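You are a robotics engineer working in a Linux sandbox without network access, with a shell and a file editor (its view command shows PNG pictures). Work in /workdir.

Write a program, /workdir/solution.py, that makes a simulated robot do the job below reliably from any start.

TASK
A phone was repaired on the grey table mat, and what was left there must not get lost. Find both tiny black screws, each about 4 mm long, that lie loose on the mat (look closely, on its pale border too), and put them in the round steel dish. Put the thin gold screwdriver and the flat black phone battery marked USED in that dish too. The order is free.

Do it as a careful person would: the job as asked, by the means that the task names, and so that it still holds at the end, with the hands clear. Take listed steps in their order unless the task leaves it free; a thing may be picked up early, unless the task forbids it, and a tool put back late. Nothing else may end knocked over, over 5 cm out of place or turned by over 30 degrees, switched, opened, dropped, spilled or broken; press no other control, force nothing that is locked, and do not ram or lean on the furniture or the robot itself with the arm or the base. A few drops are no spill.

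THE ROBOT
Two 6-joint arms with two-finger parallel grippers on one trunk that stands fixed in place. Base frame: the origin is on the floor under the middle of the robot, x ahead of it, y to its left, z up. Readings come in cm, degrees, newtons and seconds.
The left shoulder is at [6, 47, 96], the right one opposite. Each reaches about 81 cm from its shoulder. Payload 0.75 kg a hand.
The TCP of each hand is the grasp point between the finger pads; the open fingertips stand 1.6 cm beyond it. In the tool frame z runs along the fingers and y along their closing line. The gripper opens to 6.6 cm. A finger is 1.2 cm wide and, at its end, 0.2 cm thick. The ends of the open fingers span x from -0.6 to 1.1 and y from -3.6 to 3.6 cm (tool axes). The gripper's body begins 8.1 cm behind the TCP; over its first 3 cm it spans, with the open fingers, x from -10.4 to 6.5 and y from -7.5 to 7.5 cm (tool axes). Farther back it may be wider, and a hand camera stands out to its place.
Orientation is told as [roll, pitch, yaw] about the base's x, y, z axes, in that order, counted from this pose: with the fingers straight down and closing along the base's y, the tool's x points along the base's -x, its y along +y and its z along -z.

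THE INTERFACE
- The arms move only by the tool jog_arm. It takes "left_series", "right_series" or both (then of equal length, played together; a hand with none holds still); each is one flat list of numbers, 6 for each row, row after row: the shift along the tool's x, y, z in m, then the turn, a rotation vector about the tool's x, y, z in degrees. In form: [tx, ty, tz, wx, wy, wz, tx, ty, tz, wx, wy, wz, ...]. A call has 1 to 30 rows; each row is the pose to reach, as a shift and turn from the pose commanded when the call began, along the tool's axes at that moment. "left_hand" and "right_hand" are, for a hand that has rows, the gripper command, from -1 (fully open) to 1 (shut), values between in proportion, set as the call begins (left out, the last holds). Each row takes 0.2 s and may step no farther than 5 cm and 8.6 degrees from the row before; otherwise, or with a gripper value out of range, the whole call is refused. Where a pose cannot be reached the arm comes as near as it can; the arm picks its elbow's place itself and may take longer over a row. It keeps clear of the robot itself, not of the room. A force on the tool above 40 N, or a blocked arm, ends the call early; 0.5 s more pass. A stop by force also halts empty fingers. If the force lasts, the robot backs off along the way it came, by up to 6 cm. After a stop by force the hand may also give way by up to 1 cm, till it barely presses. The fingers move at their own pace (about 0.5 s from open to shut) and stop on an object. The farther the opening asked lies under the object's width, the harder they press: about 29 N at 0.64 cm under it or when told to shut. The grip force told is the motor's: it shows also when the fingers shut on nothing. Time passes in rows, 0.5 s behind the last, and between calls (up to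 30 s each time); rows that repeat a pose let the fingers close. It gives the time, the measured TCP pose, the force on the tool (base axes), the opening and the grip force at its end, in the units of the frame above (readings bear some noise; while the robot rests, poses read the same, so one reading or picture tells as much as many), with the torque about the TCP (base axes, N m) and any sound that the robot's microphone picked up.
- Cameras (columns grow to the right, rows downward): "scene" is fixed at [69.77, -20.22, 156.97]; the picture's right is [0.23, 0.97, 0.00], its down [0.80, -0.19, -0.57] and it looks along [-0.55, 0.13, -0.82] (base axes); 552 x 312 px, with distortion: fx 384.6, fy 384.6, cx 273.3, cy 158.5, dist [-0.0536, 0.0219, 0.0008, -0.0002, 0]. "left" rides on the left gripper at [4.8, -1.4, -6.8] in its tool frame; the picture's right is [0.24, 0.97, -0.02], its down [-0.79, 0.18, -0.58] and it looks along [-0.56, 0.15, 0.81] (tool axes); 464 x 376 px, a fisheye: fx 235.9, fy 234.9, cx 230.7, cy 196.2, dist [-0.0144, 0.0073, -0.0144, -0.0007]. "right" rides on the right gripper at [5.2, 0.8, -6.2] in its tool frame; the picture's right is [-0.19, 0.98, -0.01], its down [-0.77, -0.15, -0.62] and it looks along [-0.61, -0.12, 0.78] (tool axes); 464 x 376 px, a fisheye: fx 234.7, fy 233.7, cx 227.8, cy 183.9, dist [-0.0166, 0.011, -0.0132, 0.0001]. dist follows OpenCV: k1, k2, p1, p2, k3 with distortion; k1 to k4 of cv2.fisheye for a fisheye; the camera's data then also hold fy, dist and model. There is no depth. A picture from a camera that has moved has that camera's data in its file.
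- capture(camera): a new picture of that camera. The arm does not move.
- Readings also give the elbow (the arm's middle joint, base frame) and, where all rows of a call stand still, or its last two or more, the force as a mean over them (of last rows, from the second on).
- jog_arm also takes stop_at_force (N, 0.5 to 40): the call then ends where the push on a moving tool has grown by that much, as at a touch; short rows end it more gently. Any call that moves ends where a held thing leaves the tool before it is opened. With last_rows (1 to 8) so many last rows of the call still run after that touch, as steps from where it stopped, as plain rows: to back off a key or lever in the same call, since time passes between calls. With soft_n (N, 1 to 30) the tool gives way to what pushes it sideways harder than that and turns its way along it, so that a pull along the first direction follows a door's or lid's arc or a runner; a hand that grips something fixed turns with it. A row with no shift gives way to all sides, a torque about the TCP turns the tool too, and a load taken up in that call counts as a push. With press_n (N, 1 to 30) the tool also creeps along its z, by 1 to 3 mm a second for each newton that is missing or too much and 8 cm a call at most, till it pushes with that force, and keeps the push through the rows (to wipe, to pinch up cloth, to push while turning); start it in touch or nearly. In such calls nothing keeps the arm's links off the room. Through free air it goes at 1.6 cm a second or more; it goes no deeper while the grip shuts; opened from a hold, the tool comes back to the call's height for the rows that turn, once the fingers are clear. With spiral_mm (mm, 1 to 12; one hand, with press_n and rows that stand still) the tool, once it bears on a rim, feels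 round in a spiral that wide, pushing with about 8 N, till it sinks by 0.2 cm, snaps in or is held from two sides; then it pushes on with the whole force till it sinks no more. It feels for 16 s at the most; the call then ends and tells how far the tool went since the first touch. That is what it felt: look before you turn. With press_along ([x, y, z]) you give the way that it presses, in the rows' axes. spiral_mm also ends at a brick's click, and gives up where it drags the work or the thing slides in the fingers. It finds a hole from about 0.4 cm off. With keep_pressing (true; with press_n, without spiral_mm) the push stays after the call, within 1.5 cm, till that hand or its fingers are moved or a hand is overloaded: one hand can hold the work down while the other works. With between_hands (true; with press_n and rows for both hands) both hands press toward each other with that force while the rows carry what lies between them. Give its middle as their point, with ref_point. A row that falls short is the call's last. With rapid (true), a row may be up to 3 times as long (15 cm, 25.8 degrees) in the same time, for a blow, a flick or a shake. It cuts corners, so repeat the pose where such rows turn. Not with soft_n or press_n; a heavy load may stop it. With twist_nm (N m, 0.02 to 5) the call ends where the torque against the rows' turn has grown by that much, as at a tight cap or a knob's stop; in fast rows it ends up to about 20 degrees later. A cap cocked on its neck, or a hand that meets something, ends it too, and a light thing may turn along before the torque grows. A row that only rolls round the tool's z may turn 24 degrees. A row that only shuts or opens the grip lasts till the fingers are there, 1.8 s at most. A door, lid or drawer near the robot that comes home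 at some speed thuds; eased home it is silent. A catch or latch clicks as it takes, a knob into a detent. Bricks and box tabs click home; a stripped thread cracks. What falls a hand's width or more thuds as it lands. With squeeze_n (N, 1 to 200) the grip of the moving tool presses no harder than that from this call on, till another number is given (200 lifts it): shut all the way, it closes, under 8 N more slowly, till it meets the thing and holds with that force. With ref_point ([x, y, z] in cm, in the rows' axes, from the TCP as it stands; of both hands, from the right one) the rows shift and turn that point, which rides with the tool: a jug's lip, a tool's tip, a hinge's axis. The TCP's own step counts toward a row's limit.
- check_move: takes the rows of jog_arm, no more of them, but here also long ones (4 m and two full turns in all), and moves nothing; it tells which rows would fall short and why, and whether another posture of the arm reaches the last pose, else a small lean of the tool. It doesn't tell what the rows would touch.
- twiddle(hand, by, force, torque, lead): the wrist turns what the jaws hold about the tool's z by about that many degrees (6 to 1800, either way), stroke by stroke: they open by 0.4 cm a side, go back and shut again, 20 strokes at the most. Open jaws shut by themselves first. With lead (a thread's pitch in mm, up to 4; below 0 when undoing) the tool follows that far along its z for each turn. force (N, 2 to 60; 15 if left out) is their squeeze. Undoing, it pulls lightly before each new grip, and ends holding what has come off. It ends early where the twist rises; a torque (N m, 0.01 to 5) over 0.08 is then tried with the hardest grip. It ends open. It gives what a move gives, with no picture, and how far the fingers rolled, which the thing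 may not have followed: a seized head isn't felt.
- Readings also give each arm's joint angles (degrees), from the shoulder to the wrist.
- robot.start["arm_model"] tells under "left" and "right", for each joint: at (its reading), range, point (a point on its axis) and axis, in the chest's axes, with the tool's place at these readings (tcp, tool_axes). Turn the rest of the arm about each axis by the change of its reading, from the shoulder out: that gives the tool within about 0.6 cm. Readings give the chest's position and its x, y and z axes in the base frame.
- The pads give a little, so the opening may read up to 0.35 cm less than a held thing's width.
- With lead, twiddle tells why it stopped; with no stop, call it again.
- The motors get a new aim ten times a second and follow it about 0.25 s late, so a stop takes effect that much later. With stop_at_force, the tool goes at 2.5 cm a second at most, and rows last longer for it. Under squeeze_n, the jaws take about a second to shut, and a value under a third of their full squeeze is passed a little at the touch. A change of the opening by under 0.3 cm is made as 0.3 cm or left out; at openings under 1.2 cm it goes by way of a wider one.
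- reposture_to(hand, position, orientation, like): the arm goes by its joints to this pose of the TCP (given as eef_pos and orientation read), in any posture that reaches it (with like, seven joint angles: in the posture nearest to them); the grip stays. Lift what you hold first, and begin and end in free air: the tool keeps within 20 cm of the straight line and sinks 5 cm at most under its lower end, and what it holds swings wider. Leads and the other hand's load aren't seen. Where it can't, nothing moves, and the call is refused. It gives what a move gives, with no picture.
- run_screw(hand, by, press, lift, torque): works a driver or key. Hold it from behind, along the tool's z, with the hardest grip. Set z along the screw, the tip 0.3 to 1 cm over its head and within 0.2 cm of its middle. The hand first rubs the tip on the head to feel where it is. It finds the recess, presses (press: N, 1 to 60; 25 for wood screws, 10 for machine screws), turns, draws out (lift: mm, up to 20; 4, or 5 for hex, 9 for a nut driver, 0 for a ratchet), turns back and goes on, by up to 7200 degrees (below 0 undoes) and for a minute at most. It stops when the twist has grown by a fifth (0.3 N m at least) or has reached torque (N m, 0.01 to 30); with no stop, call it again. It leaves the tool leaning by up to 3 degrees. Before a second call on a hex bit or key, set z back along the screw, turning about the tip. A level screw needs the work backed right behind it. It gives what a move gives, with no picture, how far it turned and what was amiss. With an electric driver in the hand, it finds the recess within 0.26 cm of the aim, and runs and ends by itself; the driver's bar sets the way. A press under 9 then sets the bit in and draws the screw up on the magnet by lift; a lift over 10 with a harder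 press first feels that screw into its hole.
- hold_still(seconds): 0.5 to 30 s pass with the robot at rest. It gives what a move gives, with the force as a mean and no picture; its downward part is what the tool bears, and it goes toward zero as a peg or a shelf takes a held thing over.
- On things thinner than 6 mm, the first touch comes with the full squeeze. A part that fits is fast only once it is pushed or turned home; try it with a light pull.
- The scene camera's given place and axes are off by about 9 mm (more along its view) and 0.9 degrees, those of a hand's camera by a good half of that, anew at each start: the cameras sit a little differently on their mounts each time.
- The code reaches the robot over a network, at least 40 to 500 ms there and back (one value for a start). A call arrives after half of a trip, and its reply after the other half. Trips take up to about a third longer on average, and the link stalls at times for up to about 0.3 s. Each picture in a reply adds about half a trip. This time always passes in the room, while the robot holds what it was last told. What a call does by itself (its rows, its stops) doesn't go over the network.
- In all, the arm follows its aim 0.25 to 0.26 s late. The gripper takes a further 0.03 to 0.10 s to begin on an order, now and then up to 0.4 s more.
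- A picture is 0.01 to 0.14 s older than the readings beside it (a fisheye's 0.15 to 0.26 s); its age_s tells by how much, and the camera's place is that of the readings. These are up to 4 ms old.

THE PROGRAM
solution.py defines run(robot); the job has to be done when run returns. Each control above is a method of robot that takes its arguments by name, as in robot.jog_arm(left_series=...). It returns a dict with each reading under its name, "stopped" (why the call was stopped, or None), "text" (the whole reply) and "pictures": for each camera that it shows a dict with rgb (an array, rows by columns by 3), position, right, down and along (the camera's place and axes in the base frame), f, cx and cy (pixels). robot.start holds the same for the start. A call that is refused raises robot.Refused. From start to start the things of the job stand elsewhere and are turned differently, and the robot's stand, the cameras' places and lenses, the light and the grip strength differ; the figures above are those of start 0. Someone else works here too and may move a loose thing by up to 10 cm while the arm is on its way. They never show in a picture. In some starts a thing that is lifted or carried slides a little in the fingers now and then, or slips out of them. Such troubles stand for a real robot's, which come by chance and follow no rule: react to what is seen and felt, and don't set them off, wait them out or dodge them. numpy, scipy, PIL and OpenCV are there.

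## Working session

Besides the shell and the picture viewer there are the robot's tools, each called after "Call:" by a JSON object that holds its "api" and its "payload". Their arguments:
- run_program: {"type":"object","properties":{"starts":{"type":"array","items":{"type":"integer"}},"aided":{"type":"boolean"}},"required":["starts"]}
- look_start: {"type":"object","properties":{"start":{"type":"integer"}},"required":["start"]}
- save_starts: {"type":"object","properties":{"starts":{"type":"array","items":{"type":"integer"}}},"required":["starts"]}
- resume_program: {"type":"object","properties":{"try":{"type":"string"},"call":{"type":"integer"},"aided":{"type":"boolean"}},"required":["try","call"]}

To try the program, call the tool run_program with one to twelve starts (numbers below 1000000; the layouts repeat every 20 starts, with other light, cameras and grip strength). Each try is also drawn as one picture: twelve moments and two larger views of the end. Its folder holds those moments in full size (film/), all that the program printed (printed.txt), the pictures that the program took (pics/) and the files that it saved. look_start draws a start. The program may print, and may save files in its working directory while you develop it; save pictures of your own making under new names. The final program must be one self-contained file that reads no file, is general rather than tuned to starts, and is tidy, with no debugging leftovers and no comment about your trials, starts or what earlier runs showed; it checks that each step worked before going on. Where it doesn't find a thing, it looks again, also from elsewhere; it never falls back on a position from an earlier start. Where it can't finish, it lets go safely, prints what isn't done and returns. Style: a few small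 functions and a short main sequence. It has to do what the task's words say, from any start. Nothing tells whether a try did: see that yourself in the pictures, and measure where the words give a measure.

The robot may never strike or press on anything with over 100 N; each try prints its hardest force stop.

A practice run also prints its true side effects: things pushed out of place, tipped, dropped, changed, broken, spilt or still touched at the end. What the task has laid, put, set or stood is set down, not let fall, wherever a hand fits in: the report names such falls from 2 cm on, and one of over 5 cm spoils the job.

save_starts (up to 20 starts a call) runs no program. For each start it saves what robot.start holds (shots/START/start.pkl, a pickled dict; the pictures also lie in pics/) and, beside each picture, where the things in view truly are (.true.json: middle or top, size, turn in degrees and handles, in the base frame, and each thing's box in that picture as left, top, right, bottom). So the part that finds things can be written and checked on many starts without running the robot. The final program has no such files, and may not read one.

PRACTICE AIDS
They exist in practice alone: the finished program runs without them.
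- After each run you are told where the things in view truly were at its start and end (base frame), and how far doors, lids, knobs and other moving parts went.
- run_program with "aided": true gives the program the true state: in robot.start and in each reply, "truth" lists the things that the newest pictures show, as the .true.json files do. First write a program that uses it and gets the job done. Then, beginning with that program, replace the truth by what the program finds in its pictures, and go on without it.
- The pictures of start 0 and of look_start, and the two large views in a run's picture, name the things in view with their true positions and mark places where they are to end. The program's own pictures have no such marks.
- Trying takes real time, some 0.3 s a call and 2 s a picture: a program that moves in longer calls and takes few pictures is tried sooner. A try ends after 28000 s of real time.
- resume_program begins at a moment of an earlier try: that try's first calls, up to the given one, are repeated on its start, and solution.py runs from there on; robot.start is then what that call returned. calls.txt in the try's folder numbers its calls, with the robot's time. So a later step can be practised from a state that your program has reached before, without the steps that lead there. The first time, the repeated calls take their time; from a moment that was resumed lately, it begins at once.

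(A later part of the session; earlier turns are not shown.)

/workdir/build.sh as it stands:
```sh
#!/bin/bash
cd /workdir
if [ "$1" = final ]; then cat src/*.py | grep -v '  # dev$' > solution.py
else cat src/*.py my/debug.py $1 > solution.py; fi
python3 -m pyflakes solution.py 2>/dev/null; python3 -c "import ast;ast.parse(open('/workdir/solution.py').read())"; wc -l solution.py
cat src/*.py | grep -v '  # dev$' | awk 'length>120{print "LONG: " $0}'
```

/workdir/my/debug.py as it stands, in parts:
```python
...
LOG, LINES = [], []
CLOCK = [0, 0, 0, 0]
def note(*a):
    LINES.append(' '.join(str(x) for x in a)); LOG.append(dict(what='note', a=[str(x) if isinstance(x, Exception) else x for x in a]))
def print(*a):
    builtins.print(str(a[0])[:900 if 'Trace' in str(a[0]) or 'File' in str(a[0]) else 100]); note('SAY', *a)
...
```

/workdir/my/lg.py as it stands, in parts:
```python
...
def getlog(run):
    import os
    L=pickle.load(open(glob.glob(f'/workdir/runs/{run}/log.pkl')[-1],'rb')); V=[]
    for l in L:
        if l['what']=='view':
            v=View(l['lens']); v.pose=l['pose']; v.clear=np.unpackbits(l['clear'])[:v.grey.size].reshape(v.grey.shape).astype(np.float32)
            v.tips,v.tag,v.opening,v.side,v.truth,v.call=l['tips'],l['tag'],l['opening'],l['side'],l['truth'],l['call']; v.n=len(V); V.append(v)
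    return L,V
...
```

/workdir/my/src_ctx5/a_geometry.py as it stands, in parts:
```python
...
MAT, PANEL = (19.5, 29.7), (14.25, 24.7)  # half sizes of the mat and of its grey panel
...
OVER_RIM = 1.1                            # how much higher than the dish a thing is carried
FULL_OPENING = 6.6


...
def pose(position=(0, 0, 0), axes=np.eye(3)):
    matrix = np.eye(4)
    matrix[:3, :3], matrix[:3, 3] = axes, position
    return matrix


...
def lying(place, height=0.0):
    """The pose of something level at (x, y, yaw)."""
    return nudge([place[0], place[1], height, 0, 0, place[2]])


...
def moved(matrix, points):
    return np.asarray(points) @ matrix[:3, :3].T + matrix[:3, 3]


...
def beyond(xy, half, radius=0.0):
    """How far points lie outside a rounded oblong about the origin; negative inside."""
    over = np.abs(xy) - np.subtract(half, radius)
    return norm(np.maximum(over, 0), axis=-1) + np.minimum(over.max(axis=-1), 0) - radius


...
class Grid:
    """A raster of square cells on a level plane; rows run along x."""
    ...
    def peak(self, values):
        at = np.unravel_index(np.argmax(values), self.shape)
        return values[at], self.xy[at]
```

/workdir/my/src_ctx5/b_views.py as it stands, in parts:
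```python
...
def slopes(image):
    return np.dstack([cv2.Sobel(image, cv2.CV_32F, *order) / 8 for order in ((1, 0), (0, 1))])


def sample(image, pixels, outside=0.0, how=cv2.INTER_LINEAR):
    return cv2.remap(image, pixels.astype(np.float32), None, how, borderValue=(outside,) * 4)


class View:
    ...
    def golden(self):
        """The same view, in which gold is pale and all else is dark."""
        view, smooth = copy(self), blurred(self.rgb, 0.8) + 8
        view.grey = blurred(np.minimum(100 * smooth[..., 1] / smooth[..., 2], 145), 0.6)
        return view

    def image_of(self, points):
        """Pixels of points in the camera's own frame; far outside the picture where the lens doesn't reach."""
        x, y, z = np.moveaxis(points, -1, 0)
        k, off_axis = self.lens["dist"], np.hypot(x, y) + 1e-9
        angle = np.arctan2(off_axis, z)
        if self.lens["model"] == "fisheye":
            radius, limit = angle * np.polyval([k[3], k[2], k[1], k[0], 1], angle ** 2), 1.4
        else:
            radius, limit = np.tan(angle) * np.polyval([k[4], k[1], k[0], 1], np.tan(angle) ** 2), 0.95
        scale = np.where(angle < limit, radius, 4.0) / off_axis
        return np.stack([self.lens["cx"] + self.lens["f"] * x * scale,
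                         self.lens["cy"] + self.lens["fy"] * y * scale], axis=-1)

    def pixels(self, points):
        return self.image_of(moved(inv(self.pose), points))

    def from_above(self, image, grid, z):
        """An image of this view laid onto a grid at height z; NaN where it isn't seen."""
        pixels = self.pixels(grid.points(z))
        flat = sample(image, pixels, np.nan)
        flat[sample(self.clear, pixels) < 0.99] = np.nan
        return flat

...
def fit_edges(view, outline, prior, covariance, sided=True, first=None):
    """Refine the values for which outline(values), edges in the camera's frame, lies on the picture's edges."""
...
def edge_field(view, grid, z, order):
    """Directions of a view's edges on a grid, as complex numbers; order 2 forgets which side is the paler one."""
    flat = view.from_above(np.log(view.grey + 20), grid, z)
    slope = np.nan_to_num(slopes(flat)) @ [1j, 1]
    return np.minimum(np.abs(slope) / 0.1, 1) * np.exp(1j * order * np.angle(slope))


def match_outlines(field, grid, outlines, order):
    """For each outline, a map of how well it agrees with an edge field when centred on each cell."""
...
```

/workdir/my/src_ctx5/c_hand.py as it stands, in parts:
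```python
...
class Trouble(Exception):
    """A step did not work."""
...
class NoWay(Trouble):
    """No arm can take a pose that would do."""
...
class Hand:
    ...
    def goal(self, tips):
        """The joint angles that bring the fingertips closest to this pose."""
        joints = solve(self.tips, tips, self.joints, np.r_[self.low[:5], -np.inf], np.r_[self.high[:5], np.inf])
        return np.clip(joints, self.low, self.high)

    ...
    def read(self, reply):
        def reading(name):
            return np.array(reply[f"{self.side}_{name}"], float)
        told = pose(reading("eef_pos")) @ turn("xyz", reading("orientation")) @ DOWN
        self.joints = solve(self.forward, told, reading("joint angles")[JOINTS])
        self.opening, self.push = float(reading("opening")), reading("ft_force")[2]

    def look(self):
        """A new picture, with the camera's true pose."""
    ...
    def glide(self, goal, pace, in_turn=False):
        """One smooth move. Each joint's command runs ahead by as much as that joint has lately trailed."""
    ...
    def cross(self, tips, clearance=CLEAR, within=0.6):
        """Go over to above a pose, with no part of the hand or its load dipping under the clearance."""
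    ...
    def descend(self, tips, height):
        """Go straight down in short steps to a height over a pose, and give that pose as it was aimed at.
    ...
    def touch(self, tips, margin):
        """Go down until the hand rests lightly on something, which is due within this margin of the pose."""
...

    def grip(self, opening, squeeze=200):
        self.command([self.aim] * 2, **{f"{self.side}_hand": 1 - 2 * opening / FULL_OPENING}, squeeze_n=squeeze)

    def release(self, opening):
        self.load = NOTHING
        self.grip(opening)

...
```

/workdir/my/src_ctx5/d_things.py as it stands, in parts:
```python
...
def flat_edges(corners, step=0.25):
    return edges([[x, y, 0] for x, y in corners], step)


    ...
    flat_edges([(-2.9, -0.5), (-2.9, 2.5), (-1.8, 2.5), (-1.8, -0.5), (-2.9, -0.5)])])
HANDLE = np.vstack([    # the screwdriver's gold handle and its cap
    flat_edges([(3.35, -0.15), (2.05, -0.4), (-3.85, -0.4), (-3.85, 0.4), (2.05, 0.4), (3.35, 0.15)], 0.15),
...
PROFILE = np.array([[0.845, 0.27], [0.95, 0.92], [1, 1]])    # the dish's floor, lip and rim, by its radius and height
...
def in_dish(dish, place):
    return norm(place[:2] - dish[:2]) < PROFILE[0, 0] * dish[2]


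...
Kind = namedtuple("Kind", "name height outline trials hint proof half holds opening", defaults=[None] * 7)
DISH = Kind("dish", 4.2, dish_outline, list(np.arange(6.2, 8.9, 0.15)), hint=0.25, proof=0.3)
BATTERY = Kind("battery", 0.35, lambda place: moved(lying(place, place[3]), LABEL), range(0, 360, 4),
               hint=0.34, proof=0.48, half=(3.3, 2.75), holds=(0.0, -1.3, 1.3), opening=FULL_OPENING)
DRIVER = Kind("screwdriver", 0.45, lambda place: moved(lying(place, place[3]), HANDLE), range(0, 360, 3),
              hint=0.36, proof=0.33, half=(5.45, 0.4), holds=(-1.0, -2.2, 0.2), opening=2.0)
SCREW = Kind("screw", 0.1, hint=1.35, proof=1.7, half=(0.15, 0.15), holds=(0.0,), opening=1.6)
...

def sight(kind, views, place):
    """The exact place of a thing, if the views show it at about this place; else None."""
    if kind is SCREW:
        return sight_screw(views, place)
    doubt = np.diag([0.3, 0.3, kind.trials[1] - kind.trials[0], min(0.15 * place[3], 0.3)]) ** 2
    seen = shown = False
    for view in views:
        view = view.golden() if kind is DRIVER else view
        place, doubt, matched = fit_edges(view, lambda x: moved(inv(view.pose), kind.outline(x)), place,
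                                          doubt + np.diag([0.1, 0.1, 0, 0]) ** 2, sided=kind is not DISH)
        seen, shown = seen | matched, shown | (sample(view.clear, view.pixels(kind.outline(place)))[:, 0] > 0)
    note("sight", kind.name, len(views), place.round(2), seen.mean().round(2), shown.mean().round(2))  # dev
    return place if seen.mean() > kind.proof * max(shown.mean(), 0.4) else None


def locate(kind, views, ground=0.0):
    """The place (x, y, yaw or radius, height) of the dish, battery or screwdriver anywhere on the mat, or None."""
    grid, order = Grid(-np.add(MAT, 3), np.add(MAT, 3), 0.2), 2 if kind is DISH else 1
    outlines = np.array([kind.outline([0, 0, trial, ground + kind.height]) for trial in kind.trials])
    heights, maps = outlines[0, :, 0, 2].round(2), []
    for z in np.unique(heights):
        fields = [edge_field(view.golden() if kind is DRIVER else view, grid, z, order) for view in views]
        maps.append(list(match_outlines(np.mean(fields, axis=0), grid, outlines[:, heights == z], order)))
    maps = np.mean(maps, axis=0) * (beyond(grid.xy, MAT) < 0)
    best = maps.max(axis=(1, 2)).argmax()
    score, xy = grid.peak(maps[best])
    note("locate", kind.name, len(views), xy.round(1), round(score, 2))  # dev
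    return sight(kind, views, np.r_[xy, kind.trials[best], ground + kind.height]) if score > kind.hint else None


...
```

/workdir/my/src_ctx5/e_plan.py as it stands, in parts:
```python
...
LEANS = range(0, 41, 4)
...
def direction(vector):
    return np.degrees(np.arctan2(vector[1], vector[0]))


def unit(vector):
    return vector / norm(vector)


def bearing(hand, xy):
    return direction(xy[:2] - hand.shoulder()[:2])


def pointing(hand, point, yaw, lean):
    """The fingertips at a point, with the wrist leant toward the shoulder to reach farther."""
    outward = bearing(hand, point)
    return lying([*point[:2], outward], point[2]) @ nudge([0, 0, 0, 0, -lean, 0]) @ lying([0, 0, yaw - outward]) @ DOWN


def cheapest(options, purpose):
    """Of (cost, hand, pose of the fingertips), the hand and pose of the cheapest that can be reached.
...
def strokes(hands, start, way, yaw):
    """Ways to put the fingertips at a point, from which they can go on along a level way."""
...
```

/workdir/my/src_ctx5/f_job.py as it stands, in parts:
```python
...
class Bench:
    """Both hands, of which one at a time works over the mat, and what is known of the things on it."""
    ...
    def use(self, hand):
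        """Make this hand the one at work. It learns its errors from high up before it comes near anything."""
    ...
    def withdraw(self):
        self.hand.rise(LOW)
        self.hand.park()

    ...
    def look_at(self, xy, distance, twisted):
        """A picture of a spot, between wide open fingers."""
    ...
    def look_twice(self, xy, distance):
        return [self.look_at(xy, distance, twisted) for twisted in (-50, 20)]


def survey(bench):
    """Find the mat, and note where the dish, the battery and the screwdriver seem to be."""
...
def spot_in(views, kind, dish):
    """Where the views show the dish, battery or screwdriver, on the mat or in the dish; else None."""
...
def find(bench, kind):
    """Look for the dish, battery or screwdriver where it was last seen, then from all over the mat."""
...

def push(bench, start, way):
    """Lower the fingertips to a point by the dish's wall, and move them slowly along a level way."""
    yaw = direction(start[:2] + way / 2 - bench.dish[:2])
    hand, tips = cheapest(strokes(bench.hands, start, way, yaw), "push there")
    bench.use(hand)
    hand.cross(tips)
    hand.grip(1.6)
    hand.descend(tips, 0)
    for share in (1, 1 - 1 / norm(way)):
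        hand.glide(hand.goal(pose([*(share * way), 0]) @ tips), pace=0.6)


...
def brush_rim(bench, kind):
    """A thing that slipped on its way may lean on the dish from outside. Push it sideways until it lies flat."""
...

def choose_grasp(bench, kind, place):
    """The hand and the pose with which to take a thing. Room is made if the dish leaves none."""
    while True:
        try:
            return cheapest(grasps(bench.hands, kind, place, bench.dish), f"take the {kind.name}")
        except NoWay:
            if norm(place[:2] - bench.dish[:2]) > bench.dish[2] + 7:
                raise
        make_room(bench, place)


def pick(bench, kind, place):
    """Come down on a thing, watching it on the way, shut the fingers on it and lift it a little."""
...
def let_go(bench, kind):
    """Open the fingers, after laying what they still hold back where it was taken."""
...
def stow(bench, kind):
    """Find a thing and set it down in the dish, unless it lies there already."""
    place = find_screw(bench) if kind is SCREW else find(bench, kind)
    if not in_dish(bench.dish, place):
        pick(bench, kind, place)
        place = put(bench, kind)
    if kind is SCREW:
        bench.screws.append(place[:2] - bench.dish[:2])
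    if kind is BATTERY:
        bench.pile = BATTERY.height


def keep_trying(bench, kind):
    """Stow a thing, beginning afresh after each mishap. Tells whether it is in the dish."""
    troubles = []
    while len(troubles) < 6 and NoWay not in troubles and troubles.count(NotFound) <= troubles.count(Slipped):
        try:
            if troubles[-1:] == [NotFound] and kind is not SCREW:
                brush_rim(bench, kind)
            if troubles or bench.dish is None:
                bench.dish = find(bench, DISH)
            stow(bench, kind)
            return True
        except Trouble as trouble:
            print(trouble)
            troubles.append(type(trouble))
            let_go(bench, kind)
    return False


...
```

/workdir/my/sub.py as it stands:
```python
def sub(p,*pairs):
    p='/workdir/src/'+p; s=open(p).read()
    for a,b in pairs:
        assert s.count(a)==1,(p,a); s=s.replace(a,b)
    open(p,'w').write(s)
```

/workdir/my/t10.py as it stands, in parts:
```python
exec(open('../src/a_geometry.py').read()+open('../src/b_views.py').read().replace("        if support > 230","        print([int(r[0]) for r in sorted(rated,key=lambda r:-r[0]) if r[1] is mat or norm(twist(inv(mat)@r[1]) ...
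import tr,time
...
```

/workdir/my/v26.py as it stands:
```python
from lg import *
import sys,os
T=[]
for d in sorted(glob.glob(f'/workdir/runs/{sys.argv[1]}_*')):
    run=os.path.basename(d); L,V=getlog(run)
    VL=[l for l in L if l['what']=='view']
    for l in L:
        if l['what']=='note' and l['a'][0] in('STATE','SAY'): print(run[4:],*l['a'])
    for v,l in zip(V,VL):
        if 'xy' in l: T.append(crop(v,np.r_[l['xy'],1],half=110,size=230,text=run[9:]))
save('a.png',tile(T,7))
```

View /workdir/my/a.png

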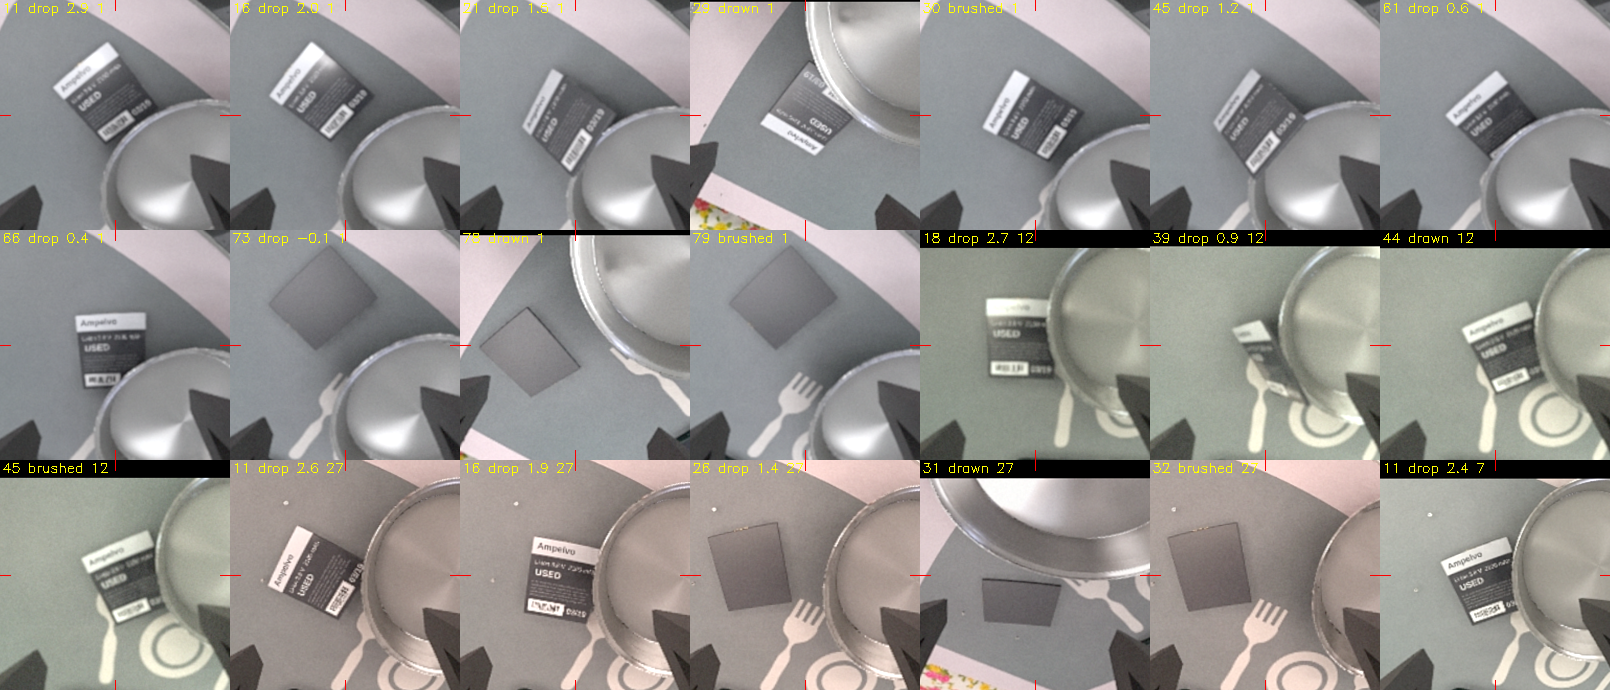

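```bash
cd /workdir
grep -n -B16 'did not give' runs/026_start1/trace.txt | grep -v -e sight -e locate | cut -c1-170; grep -n -B14 'DISH shifted' runs/026_start7/trace.txt | grep -v -e sight -e locate | cut -c1-170; grep -h 'DISH shifted' runs/026_*/trace.txt; grep -m3 -h 'sight dish 2' runs/026_start1/trace.txt
```

```text
256-    call214 t364 r n10 [-7.91 -6.91  6.21] tilt 0 lag [ 0.07 -0.11 -1.23  0.2   0.58 -0.12] el 59 fz -0.9 F 23 op 6.6 
257-    call215 t366 r n2 [-7.9  -6.86  6.17] tilt 0 lag [ 0.08 -0.28 -0.98  0.11  0.46 -0.18] el 59 fz 4.1 F 4 op 1.63 G
258-    call216 t368 r n5 [-7.96 -6.89  4.42] tilt 0 lag [ 0.09 -0.31 -0.4  -0.07  0.05  0.15] el 60 fz 5.2 F 6 op 1.63 
259-    call217 t369 r n5 [-7.91 -6.79  3.22] tilt 0 lag [ 0.05 -0.38 -0.06 -0.01 -0.19  0.08] el 60 fz 5.1 F 6 op 1.63 
260-    call218 t371 r n4 [-7.92 -6.8   2.41] tilt 0 lag [ 0.06 -0.34 -0.19 -0.01 -0.06  0.16] el 61 fz 5.3 F 6 op 1.63 
261-    call219 t374 r n13 [-8.49 -9.95  2.66] tilt 0 lag [-0.21 -2.26 -0.07 -0.12  0.03 -0.21] el 73 fz -3.3 F 21 op 1.63 
262-    call220 t376 r n6 [-8.24 -8.95  2.91] tilt 0 lag [-0.07 -0.05 -0.53  0.12  0.06 -0.13] el 70 fz 4.4 F 15 op 1.63 
263-    call221 t378 r n5 [-8.42 -8.96  4.07] tilt 0 lag [-0.06 -2.65 -0.91 -0.18  0.38 -0.13] el 69 fz -7.7 F 8 op 1.63 
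264-    call222 t379 r n6 [-8.35 -8.97  6.08] tilt 0 lag [-0.04 -2.83 -0.7  -0.15  0.1  -0.17] el 68 fz -7.5 F 8 op 1.63 
265-    call223 t384 r n20 [-8.23 -4.19 12.59] tilt 12 lag [ 0.24 -2.78 -0.75 -0.06 -0.3   0.18] el 64 fz -7.2 F 7 op 1.63 
266-    call224 t386 r n2 [-8.2  -4.08 12.86] tilt 12 lag [ 0.2  -2.58 -0.64 -0.01 -0.19  0.16] el 64 fz -2.9 F 15 op 6.6 G
267-  view37 call225 right m162 corr [0.03 0.01 0.04] ff True
268-    call226 t390 r n19 [-8.35 -4.06 12.56] tilt 12 lag [ 0.12 -0.41 -0.62  0.13 -0.04 -0.4 ] el 63 fz 0.3 F 14 op 6.6 
269-  view38 call227 right m99 corr [-0.05 -0.04 -0.02] ff True
272:SAY the dish did not give way
--
330-    call275 t479 l n4 [-6.33  3.5   6.03] tilt 0 lag [-0.13 -2.74 -0.16 -0.02 -0.2  -0.  ] el 77 fz -4.8 F 16 op 6.6 
331-    call276 t480 l n2 [-6.33  3.5   6.03] tilt 0 lag [-0.13 -2.74 -0.16 -0.02 -0.2  -0.  ] el 77 fz -5.9 F 14 op 1.56 G
332-    call277 t482 l n5 [-6.56  3.75  4.21] tilt 1 lag [-0.15 -0.11 -0.17 -0.06  0.08 -0.03] el 79 fz 6.4 F 7 op 1.56 
333-    call278 t484 l n5 [-6.53  3.7   2.96] tilt 1 lag [-0.15 -0.21 -0.13 -0.07 -0.15 -0.03] el 79 fz 5.5 F 6 op 1.56 
334-    call279 t485 l n4 [-6.61  3.87  2.08] tilt 1 lag [-0.09 -0.37 -0.14 -0.09 -0.56  0.07] el 79 fz 4.2 F 10 op 1.56 
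335-    call280 t488 l n12 [-5.86  6.54  2.76] tilt 1 lag [-0.31 -2.24  0.23 -0.31 -0.1   0.01] el 86 fz -2.7 F 20 op 1.56 
336-    call281 t490 l n5 [-5.64  6.44  2.7 ] tilt 1 lag [ 0.61  0.21 -0.62  0.59  0.05  0.01] el 84 fz 6.4 F 20 op 1.6 
337-    call282 t492 l n5 [-6.06  6.19  4.03] tilt 1 lag [-0.07 -2.6  -0.48 -0.09 -0.08 -0.17] el 84 fz -7.9 F 8 op 1.56 
338-    call283 t493 l n6 [-5.77  6.52  6.11] tilt 0 lag [-0.16 -2.58 -0.76 -0.05  0.13 -0.21] el 83 fz -9.4 F 10 op 1.56 
339-    call284 t496 l n8 [-7.75 -0.97 12.55] tilt 3 lag [ 0.02 -0.46 -0.64  0.03 -0.   -0.03] el 67 fz -2.5 F 18 op 1.56 
340-    call285 t497 l n2 [-7.71 -1.03 12.63] tilt 4 lag [-0.01 -0.52 -0.4   0.1  -0.12 -0.07] el 67 fz -2.7 F 22 op 6.6 G
341-  view48 call286 left m154 corr [-0.02  0.1  -0.04] ff True
342-    call287 t502 l n19 [-7.51 -0.9  12.81] tilt 4 lag [-0.08 -0.36 -0.73  0.05  0.2  -0.03] el 66 fz -2.3 F 18 op 6.6 
343-  view49 call288 left m160 corr [-0.   -0.02  0.03] ff True
346:SAY the dish did not give way
85-    call71 t136 l n5 [-12.26   0.63   4.53] tilt 4 lag [ 0.15 -0.33 -0.19 -0.02 -0.03 -0.02] el 60 fz 5.2 F 8 op 1.57 
86-    call72 t138 l n5 [-12.35   0.71   3.04] tilt 3 lag [ 0.14 -0.41 -0.51 -0.02 -0.16 -0.01] el 60 fz 3.6 F 12 op 1.57 
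87-    call73 t139 l n4 [-12.32   0.57   2.41] tilt 3 lag [ 0.05 -0.42 -0.53  0.04 -0.28 -0.12] el 60 fz 3.4 F 14 op 1.57 
88-    call74 t143 l n13 [-13.93   3.11   2.11] tilt 4 lag [-0.3  -2.46  0.55  0.07 -0.33 -0.02] el 73 fz -2.6 F 24 op 1.57 
89-    call75 t145 l n6 [-13.32   2.53   2.64] tilt 4 lag [-0.06 -0.41 -0.81 -0.18  0.12  0.43] el 70 fz 1.3 F 24 op 1.57 
90-    call76 t146 l n5 [-13.24   2.63   3.6 ] tilt 4 lag [-0.06 -2.56 -0.83  0.05  0.54  0.12] el 69 fz -7.1 F 9 op 1.57 
91-    call77 t148 l n6 [-13.44   2.72   5.89] tilt 3 lag [ 0.23 -2.72 -0.88  0.05  0.13  0.08] el 68 fz -8.1 F 9 op 1.57 
92-    call78 t152 l n13 [-11.84  -1.04  12.68] tilt 17 lag [ 0.2  -2.63 -0.34 -0.15 -0.14 -0.01] el 67 fz -2.5 F 15 op 1.57 
93-    call79 t153 l n2 [-11.83  -1.04  12.69] tilt 17 lag [ 0.18 -2.58 -0.45 -0.1  -0.01  0.05] el 68 fz -6.8 F 7 op 6.57 G
94-  view17 call80 left m148 corr [-0.17 -0.05 -0.01] ff True
95-    call81 t158 l n19 [-11.94  -0.73  12.77] tilt 16 lag [-0.2  -2.33 -0.73  0.06 -0.06  0.22] el 67 fz -5.8 F 6 op 6.57 
96-  view18 call82 left m145 corr [0.02 0.03 0.01] ff True
99:DISH shifted [-11.22  -1.48   7.4    4.38]
DISH shifted [-7.07 -1.78  8.01  3.95]
DISH shifted [-6.41 -0.35  8.    3.95]
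DISH shifted [-6.44  1.55  8.01  3.94]
DISH shifted [-7.07 -0.72  6.89  4.09]
DISH shifted [-7.8   0.46  6.91  4.  ]
DISH shifted [-8.31  2.11  6.91  4.01]
DISH shifted [-9.1   3.83  6.85  4.21]
DISH shifted [-11.14  -1.32   7.4    4.43]
DISH shifted [-11.86   0.4    7.39   4.46]
DISH shifted [-11.22  -1.48   7.4    4.38]
sight dish 2 [-7.47 -4.1   8.05  3.78] 0.8 1.0
sight dish 2 [-7.07 -1.78  8.01  3.95] 0.85 1.0
sight dish 2 [-7.08 -1.61  8.08  3.73] 0.79 1.0
```

```bash
cd /workdir && cat > my/x6.py <<'E'
# dev experiment: slide the battery by its top or by its edge
def _run(robot):
    bench = Bench(robot); survey(bench)
    bench.dish = find(bench, DISH); place = find(bench, BATTERY); home = place.copy()
    out = unit(place[:2] - bench.dish[:2]); side = out[::-1] * [1, -1]; side *= np.sign(side[0])
    for mode, depth, way in [('top', .3, 3 * out), ('top', .3, -3 * out), ('top', .6, 3 * out), ('top', .6, -3 * out), ('top', .5, 3 * side), ('top', .5, -3 * side), ('edge', .15, 5 * side), ('edge', .15, -5 * side)]:
        try:
            start = np.r_[place[:2], .35] if mode == 'top' else np.r_[place[:2] - 5.6 * unit(way), 0]
            hand, tips = cheapest(strokes(bench.hands, start, way, direction(way)), 'x')
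            bench.use(hand); hand.cross(tips); hand.grip(2.0); hand.touch(tips, 0.45); z = hand.tips()[2, 3]
            hand.glide(hand.goal(pose([*way, -depth]) @ hand.tips()), pace=0.6)
            end = hand.tips()[:3, 3] - start; push = hand.push
            new = find(bench, BATTERY)
            builtins.print(mode, depth, way.round(1), 'z', z.round(2), 'hand', end.round(1), 'fz', push, 'thing', (new - place)[:3].round(1)); place = new
        except Trouble as trouble:
            print(trouble)
    bench.withdraw()
E
./build.sh my/x6.py
```

```text
1154 solution.py
```

Call:
{"api": "run_program", "payload": {"starts": [7,1], "aided": true}}

```text
start 7: the program ran to its end; ended at 388 s after 209 calls; force stops 0; side effects: none; picture: runs/027_start7/film.png
truly, at the start (base frame, cm): steel parts dish middle [42.6, -1.5, 78.8], turned 140.0 degrees; precision screwdriver middle [42.8, 15.4, 76.9], turned 61.0 degrees; used phone battery middle [50.7, -20.7, 76.7], turned 92.0 degrees; screwdriver swivel cap middle [47.6, 12.8, 76.9], turned to 0.0 degrees (shut 0.0, open 360.0); table mat middle [52.7, 1.2, 76.4], turned -94.0 degrees; red glasses middle [52.8, 22.2, 78.4], turned -63.0 degrees; red glasses left arm middle [53.3, 22.0, 77.1], turned to -0.0 degrees (shut 0.0, open 84.0); red glasses right arm middle [53.1, 22.8, 77.0], turned to -0.0 degrees (shut 0.0, open 84.0); black glasses middle [60.0, 20.1, 78.4], turned -50.0 degrees; black glasses left arm middle [60.6, 20.0, 77.1], turned to -0.0 degrees (shut 0.0, open 84.0); black glasses right arm middle [60.2, 20.8, 77.0], turned to -0.0 degrees (shut 0.0, open 84.0); green phone middle [64.0, -2.9, 77.0], turned 174.0 degrees
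truly, at the end (base frame, cm): steel parts dish middle [42.6, -1.5, 78.8], turned 140.0 degrees; precision screwdriver middle [42.8, 15.4, 76.9], turned 61.0 degrees; used phone battery middle [52.8, -18.2, 76.7], turned 108.0 degrees; red glasses middle [52.8, 22.2, 78.4], turned -63.0 degrees; red glasses right arm middle [53.1, 22.8, 77.0], turned to -0.0 degrees (shut 0.0, open 84.0); red glasses left arm middle [53.3, 21.9, 77.1], turned to -0.0 degrees (shut 0.0, open 84.0)
truly, parts that move: screwdriver swivel cap turns from 0 (shut) to 360 (open) degrees: 0 at the start, 0 to 0 on the way, 0 at the end; red glasses left arm turns from 0 (shut) to 84 (open) degrees: -0 at the start, -0 to -0 on the way, -0 at the end; red glasses right arm turns from 0 (shut) to 84 (open) degrees: -0 at the start, -0 to -0 on the way, -0 at the end; black glasses left arm turns from 0 (shut) to 84 (open) degrees: -0 at the start, -0 to -0 on the way, -0 at the end; black glasses right arm turns from 0 (shut) to 84 (open) degrees: -0 at the start, -0 to -0 on the way, -0 at the end; phone volume rocker turns from 0 (shut) to 3 (open) degrees: -0 at the start, -0 to -0 on the way, 0 at the end; phone power button slides from 0 (shut) to 1 (open) mm: -0 at the start, -0 to -0 on the way, -0 at the end
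top 0.3 [ 1.3 -2.7] z 0.23 hand [ 0.5 -0.9 -0.2] fz 12.8 thing [ 0.6 -1.6  0.6]
top 0.3 [-1.3  2.7] z 0.27 hand [-1.1  2.2 -0.1] fz 5.4 thing [-0.9  2.  -0.2]
top 0.6 [ 1.3 -2.7] z 0.29 hand [ 0.3 -0.9 -0.1] fz 11.1 thing [ 0.9 -1.1 -0.2]
top 0.6 [-1.3  2.7] z 0.24 hand [-0.7  2.3 -0.1] fz 9.4 thing [-0.4  1.5 -1.3]
top 0.5 [2.7 1.3] z 0.24 hand [ 2.5  1.6 -0.1] fz 10.2 thing [2.3 1.3 4.6]
top 0.5 [-2.7 -1.3] z 0.21 hand [-2.5 -1.2 -0.1] fz -3.0 thing [-0.7 -0.3  0.4]
edge 0.15 [4.5 2.2] z -0.04 hand [ 4.5  2.2 -0.1] fz 6.1 thing [ 2.9  2.  13.4]
edge 0.15 [-4.5 -2.2] z 0.17 hand [-4.5 -2.   0.4] fz -6.0 thing [-2.8 -1.2 -0.7]

start 1: the program ran to its end; ended at 345 s after 194 calls; force stops 0; side effects: none; picture: runs/027_start1/film.png
truly, at the start (base frame, cm): steel parts dish middle [36.3, 1.0, 79.0], turned 40.0 degrees; precision screwdriver middle [34.7, 17.1, 77.4], turned 128.0 degrees; used phone battery middle [33.9, -13.4, 77.2], turned 161.0 degrees; table mat middle [44.1, 4.8, 76.9], turned -92.0 degrees; red glasses middle [43.4, 25.8, 78.8], turned -61.0 degrees; red glasses left arm middle [43.9, 25.6, 77.6], turned to -0.0 degrees (shut 0.0, open 84.0); red glasses right arm middle [43.7, 26.4, 77.4], turned to -0.0 degrees (shut 0.0, open 84.0); black glasses middle [50.7, 24.0, 78.8], turned -48.0 degrees; green phone middle [55.6, 1.2, 77.5], turned 176.0 degrees; black glasses left arm middle [51.2, 23.9, 77.6], turned to -0.0 degrees (shut 0.0, open 84.0); black glasses right arm middle [50.8, 24.7, 77.5], turned to -0.0 degrees (shut 0.0, open 84.0); black pry stick middle [71.5, -4.6, 77.1], turned -85.0 degrees
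truly, at the end (base frame, cm): steel parts dish middle [36.4, 1.2, 79.0], turned 41.0 degrees; precision screwdriver middle [34.7, 17.1, 77.4], turned 128.0 degrees; used phone battery middle [35.7, -9.6, 77.2], turned 170.0 degrees; red glasses middle [43.4, 25.8, 78.8], turned -61.0 degrees; red glasses right arm middle [43.7, 26.4, 77.4], turned to -0.0 degrees (shut 0.0, open 84.0); red glasses left arm middle [43.9, 25.6, 77.6], turned to -0.0 degrees (shut 0.0, open 84.0); black glasses middle [50.7, 24.0, 78.8], turned -48.0 degrees; black glasses right arm middle [50.8, 24.7, 77.5], turned to -0.0 degrees (shut 0.0, open 84.0); black glasses left arm middle [51.2, 23.9, 77.6], turned to -0.0 degrees (shut 0.0, open 84.0)
truly, parts that move: red glasses left arm turns from 0 (shut) to 84 (open) degrees: -0 at the start, -0 to -0 on the way, -0 at the end; red glasses right arm turns from 0 (shut) to 84 (open) degrees: -0 at the start, -0 to -0 on the way, -0 at the end; black glasses left arm turns from 0 (shut) to 84 (open) degrees: -0 at the start, -0 to -0 on the way, -0 at the end; black glasses right arm turns from 0 (shut) to 84 (open) degrees: -0 at the start, -0 to -0 on the way, -0 at the end; screwdriver swivel cap turns from 0 (shut) to 360 (open) degrees: -0 at the start, -0 to -0 on the way, -0 at the end; phone volume rocker turns from 0 (shut) to 3 (open) degrees: 0 at the start, 0 to 0 on the way, 0 at the end
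top 0.3 [-0.4 -3. ] z 0.32 hand [-0.5 -2.8 -0. ] fz -3.3 thing [-0.  -0.5 -0.1]
top 0.3 [0.4 3. ] z 0.33 hand [ 0.6  2.7 -0. ] fz 10.7 thing [0.5 2.3 0.1]
top 0.6 [-0.4 -3. ] z 0.29 hand [-0.3 -2.6 -0.1] fz -3.6 thing [-0.  -0.3  0.2]
top 0.6 [0.4 3. ] z 0.29 hand [ 0.7  2.7 -0.1] fz 13.0 thing [ 0.4  1.9 -0.8]
top 0.5 [ 3.  -0.4] z 0.3 hand [ 2.5  0.1 -0.1] fz 10.0 thing [2.2 0.  0.8]
top 0.5 [-3.   0.4] z 0.26 hand [-2.4  0.5 -0.1] fz -2.5 thing [-1.4  0.2 -0.4]
edge 0.15 [ 5.  -0.6] z -0.01 hand [ 4.8 -0.4 -0. ] fz 4.9 thing [ 2.8 -0.2  9.2]
edge 0.15 [-5.   0.6] z -0.08 hand [-4.8  0.7 -0.1] fz -3.9 thing [-2.8  0.3 -0.1]
```

```bash
cd /workdir && cp my/final_ctx5a.py solution.py
```

```text
(no output)
```

```bash
cd /workdir
cd my && cat > t30.py <<'E'
from lg import *
import replay
BACK=flat_edges([(-3.3,-2.75),(3.3,-2.75),(3.3,2.75),(-3.3,2.75),(-3.3,-2.75)])
out=lambda place: moved(lying(place,place[3]),BACK)
def loc(views,gain):
    grid=Grid(-np.add(MAT,3),np.add(MAT,3),.2); tr=range(0,180,4)
    O=np.array([out([0,0,t,.35]) for t in tr]); F=[]
    for v in views:
        flat=v.from_above(np.log(v.grey+20),grid,.35); s=np.nan_to_num(slopes(flat))@[1j,1]
        F.append(np.minimum(abs(s)/gain,1)*np.exp(2j*np.angle(s)))
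    maps=np.array(list(match_outlines(np.mean(F,0),grid,O,2)))*(beyond(grid.xy,MAT)<0)
    b=maps.max((1,2)).argmax(); sc,xy=grid.peak(maps[b]); place=np.r_[xy,tr[b],.35]
    doubt=np.diag([.3,.3,4,.05])**2; seen=shown=False
    for v in views:
        place,doubt,m=fit_edges(v,lambda x:moved(inv(v.pose),out(x)),place,doubt+np.diag([.1,.1,0,0])**2,sided=False)
        seen,shown=seen|m,shown|(sample(v.clear,v.pixels(out(place)))[:,0]>0)
    return f'{sc:.2f} {place[:3].round(0)} {seen.mean():.2f}/{shown.mean():.2f}'
np.set_printoptions(suppress=True)
for run,ns in (('026_start1',(73,74,75,78,80,81,82,83)),('026_start27',(26,27,28,31,33,34,35,36))):
    L,V=getlog(run)
    for n in ns: print(run[4:],n,*[loc([V[n]],g) for g in (.1,.03,.012)],sep=' | ')
    print('pair',*[loc(V[-2:],g) for g in (.1,.03,.012)],sep=' | ')
E
python3 t30.py
```

```text
start1 | 73 | 0.41 [11.  2. 88.] 0.47/1.00 | 0.68 [-10. -13. 166.] 0.64/1.00 | 0.72 [-10. -13. 166.] 0.64/1.00
start1 | 74 | 0.43 [ 13.  -9. 178.] 0.42/1.00 | 0.66 [-10. -13. 167.] 0.63/1.00 | 0.71 [-10. -13. 167.] 0.63/1.00
start1 | 75 | 0.48 [ -9. -13. 166.] 0.87/1.00 | 0.72 [ -9. -13. 166.] 0.87/1.00 | 0.74 [ -9. -13. 166.] 0.87/1.00
start1 | 78 | 0.52 [-10. -13. 166.] 0.82/1.00 | 0.73 [-10. -13. 166.] 0.82/1.00 | 0.75 [-10. -13. 166.] 0.82/1.00
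start1 | 80 | 0.42 [ -9. -13. 167.] 0.60/0.81 | 0.59 [ -9. -13. 167.] 0.60/0.81 | 0.60 [ -9. -13. 167.] 0.60/0.81
start1 | 81 | 0.45 [ 13.   3. 178.] 0.44/1.00 | 0.57 [ 13.   3. 178.] 0.44/1.00 | 0.58 [ 13.   3. 178.] 0.44/1.00
start1 | 82 | 0.43 [ 17. -16.  89.] 0.41/1.00 | 0.58 [ 17. -16.  89.] 0.41/1.00 | 0.60 [ 17. -16.  89.] 0.41/1.00
start1 | 83 | 0.66 [ -9. -13. 166.] 0.94/1.00 | 0.78 [ -9. -13. 166.] 0.94/1.00 | 0.78 [ -9. -13. 166.] 0.94/1.00
pair | 0.49 [ -9. -13. 166.] 0.96/1.00 | 0.65 [ -9. -13. 166.] 0.96/1.00 | 0.66 [ -9. -13. 166.] 0.96/1.00
start27 | 26 | 0.56 [ -6. -13.  34.] 0.90/1.00 | 0.71 [ -6. -13.  34.] 0.90/1.00 | 0.72 [ -6. -13.  34.] 0.90/1.00
start27 | 27 | 0.56 [ -6. -13.  34.] 0.90/1.00 | 0.73 [ -6. -13.  34.] 0.90/1.00 | 0.76 [ -6. -13.  34.] 0.90/1.00
start27 | 28 | 0.62 [ -6. -13.  34.] 0.92/1.00 | 0.75 [ -6. -13.  34.] 0.92/1.00 | 0.76 [ -6. -13.  34.] 0.92/1.00
start27 | 31 | 0.71 [ -6. -13.  34.] 0.70/1.00 | 0.81 [ -6. -13.  34.] 0.70/1.00 | 0.81 [ -6. -13.  34.] 0.70/1.00
start27 | 33 | 0.41 [ 1. -1. 83.] 0.24/1.00 | 0.49 [-9. -2. 90.] 0.11/1.00 | 0.50 [ 1. -0. 88.] 0.29/1.00
start27 | 34 | 0.38 [ 6. 24. 56.] 0.35/1.00 | 0.50 [-16.  -1.  68.] 0.12/1.00 | 0.56 [-16.  -1.  68.] 0.12/1.00
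start27 | 35 | 0.45 [ -6. -13.  34.] 0.90/1.00 | 0.62 [ -6. -13.  34.] 0.90/1.00 | 0.63 [ -6. -13.  34.] 0.90/1.00
start27 | 36 | 0.49 [13.  2. 89.] 0.48/0.81 | 0.53 [ 17. -16.  89.] 0.42/1.00 | 0.56 [ 17. -16.  89.] 0.42/1.00
pair | 0.42 [ -6. -13.  34.] 0.91/1.00 | 0.56 [ -6. -13.  34.] 0.91/1.00 | 0.56 [ -6. -13.  34.] 0.91/1.00
```

```bash
cd /workdir && diff -r src my/src_ctx5 && cd my && python3 - <<'E'
from sub import sub
sub('b_views.py',
('''    def image_of(self, points):''','''    def stark(self):
        """The same view, with faint edges made stronger."""
        view = copy(self)
        view.grey = 400 * (self.grey / np.median(self.grey)) ** 2
        return view

    def image_of(self, points):'''))
sub('d_things.py',
('''HANDLE = np.vstack([''','''BACK = flat_edges([(-3.3, -2.75), (3.3, -2.75), (3.3, 2.75), (-3.3, 2.75), (-3.3, -2.75)])    # its plain back
HANDLE = np.vstack(['''),
('''DRIVER = Kind(''','''FACE_DOWN = BATTERY._replace(outline=lambda place: moved(lying(place, place[3]), BACK), hint=0.45, proof=0.7)
DRIVER = Kind('''),
('''def sight(kind, views, place):''','''def prepared(kind, views):
    """The views as they show a thing's edges best, and whether it is known which side of these is the paler one."""
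    views = [view.golden() if kind is DRIVER else view.stark() if kind is FACE_DOWN else view for view in views]
    return views, kind in (BATTERY, DRIVER)


def sight(kind, views, place):'''),
('''    seen = shown = False
    for view in views:
        view = view.golden() if kind is DRIVER else view
''','''    views, sided = prepared(kind, views)
    seen = shown = False
    for view in views:
'''),
('''** 2, sided=kind is not DISH)''','''** 2, sided)'''),
('''    grid, order = Grid(-np.add(MAT, 3), np.add(MAT, 3), 0.2), 2 if kind is DISH else 1
''','''    clearer, sided = prepared(kind, views)
    grid, order = Grid(-np.add(MAT, 3), np.add(MAT, 3), 0.2), 1 if sided else 2
'''),
('''edge_field(view.golden() if kind is DRIVER else view, grid, z, order) for view in views]''','''edge_field(view, grid, z, order) for view in clearer]'''))
sub('c_hand.py',
('''    def grip(self, opening, squeeze=200):''','''    def slide(self, way):
        """Shift the fingertips slowly by this much."""
        self.glide(self.goal(pose(way) @ self.tips()), pace=0.6)

    def grip(self, opening, squeeze=200):'''))
s=open('/workdir/src/f_job.py').read()
a=s.index('def push(bench, start, way):'); b=s.index('def choose_grasp(')
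s=s[:a]+'''def begin_stroke(bench, start, way, yaw):
    """Bring slightly open fingers over a point, from which they can go on along a level way."""
    hand, tips = cheapest(strokes(bench.hands, start, way, yaw), "work by the dish's wall")
    bench.use(hand)
    hand.cross(tips)
    hand.grip(2.2)
    return hand, tips


def make_room(bench, place):
    """Take the dish by its far rim, and draw it about 2 cm away from a thing that is too close to it."""
    dish, away = bench.dish, unit(bench.dish[:2] - place[:2])
    shift = bench.dish_shift + 2.3 * away
    way = shift * min(DISH_LEEWAY / norm(shift), 1) - bench.dish_shift
    if way @ away < 0.8:
        raise NoWay("the dish is in the way and may not be shifted any farther")
    rim = np.r_[dish[:2] + PROFILE[1, 0] * dish[2] * away, dish[3] - 1.2]
    hand, tips = begin_stroke(bench, rim, way, direction(away) + 90)
    hand.descend(tips, 0)
    hand.grip(0, squeeze=6)
    hand.slide([*way, 0.1])
    hand.look(); LOG[-1].update(tag="held", xy=dish[:2])  # dev
    hand.grip(3.0)
    bench.dish = find(bench, DISH)
    bench.dish_shift += bench.dish[:2] - dish[:2]
    note("DISH shifted", way.round(2), (bench.dish[:2] - dish[:2]).round(2))  # dev
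    if norm(bench.dish[:2] - dish[:2]) < 0.3:
        raise Trouble("the dish did not give way")


def lay_flat(bench, kind):
    """A thing that slipped on its way may lean on the dish. Make room, and push it aside along the mat."""
    outward = unit(bench.taken_at[:2, 3] - bench.dish[:2])
    with suppress(NoWay):
        make_room(bench, bench.taken_at[:2, 3])
    middle, along = bench.dish[:2] + (bench.dish[2] + 2.5) * outward, outward[::-1] * [1, -1]
    along = min(along, -along, key=lambda way: (beyond(middle + 9 * way, MAT) > -5, way[0]))
    bench.last_seen[kind.name] = middle + 5 * along
    hand, tips = begin_stroke(bench, np.r_[middle - 7 * along, 0], 9 * along, direction(outward))
    hand.touch(tips, 0.9)
    if hand.tips()[2, 3] < 0.45:    # else they rest on something that they would drag along
        hand.slide([*(9 * along), -0.15])


'''+s[b:]
open('/workdir/src/f_job.py','w').write(s)
sub('f_job.py',
('''    if kind is BATTERY:
        bench.pile''','''    if kind in (BATTERY, FACE_DOWN):
        bench.pile'''),
('''    while len(troubles) < 6 and NoWay not in troubles and troubles.count(NotFound) <= troubles.count(Slipped):
        try:
            if troubles[-1:] == [NotFound] and kind is not SCREW:
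                brush_rim(bench, kind)
''','''    while len(troubles) < 8 and NoWay not in troubles and troubles.count(NotFound) <= 2 * troubles.count(Slipped):
        try:
            if troubles[-2:] == [NotFound, NotFound] and kind is BATTERY:    # it may have turned over as it fell
                kind = FACE_DOWN
            elif troubles[-1:] == [NotFound] and kind is not SCREW:
                lay_flat(bench, kind)
'''))
sub('a_geometry.py',('''FULL_OPENING = 6.6
''','''DISH_LEEWAY = 4.2                         # how far the dish may be drawn from its place
FULL_OPENING = 6.6
'''))
E
cat > x5.py <<'E'
# dev experiment: let the battery fall at the rim at several offsets; recover
def state(name):
    return [(t['centre']) for t in CLOCK[1] or [] if name in t['name'] and 'new' not in t['name'].lower()]
def shot(bench, xy, tag):
    bench.look_at(xy, 11, -10); LOG[-1]['tag'] = tag; LOG[-1]['xy'] = xy
    note('STATE', tag, state('used phone'), state('dish'))
def quick(bench):
    views = bench.look_twice(bench.last_seen['battery'], 13)
    for kind in (BATTERY, FACE_DOWN):
        place = spot_in(views, kind, bench.dish)
        if place is not None: return kind, place
    return BATTERY, None
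def _run(robot):
    bench = Bench(robot); survey(bench)
    bench.dish = find(bench, DISH); kind, place = BATTERY, find(bench, BATTERY); home = bench.dish.copy(); out = unit(place[:2] - home[:2])
    jit = (robot.start['left_eef_pos'][0] * 100 % 10) / 25
    for off in np.array([1.8, 1.45, 1.2, 0.9, 0.6, 0.3, 0, -0.3, -0.6]) + jit:
        try:
            pick(bench, kind, place)
            if norm(bench.dish_shift) > 1:
                bench.taken_at[:2, 3] = home[:2] + (home[2] + 8) * out
                let_go(bench, kind); bench.last_seen['battery'] = bench.taken_at[:2, 3]
                while norm(bench.dish_shift) > 1.5: make_room(bench, 2 * bench.dish - home)
                kind, place = quick(bench); pick(bench, kind, place)
            hand, dish = bench.hand, bench.dish; bench.dish_shift *= 0
            tips = cheapest(((0, hand, pointing(hand, np.r_[dish[:2] + (dish[2] + off) * out, 3], bearing(hand, dish) + (off * 977) % 120 - 60, lean)) for lean in LEANS), 'x')[1]
            hand.cross(tips, dish[3] + OVER_RIM, within=0.3)
            real = norm(hand.tips()[:2, 3] - dish[:2]) - dish[2]
            hand.release(FULL_OPENING); xy = dish[:2] + (dish[2] + 1) * out
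            bench.taken_at[:2, 3] = dish[:2] + 20 * out
            shot(bench, xy, f'drop {real:.1f}')
            bench.last_seen['battery'] = xy
            kind, place = quick(bench)
            if place is None:
                lay_flat(bench, BATTERY); shot(bench, xy, 'laid')
                bench.dish = find(bench, DISH)
                kind, place = quick(bench)
            note('STATE', 'found', kind is FACE_DOWN, place if place is None else place.round(1))
            if place is None or in_dish(bench.dish, place): break
        except Trouble as trouble:
            print(trouble); let_go(bench, BATTERY); bench.dish = find(bench, DISH); kind, place = quick(bench)
            if place is None: break
            if isinstance(trouble, NoWay): break
    bench.withdraw()
E
sed -i "s/in('STATE','SAY')/in('STATE','SAY','DISH shifted')/" v26.py
cd .. && ./build.sh my/x5.py
```

```text
1213 solution.py
```

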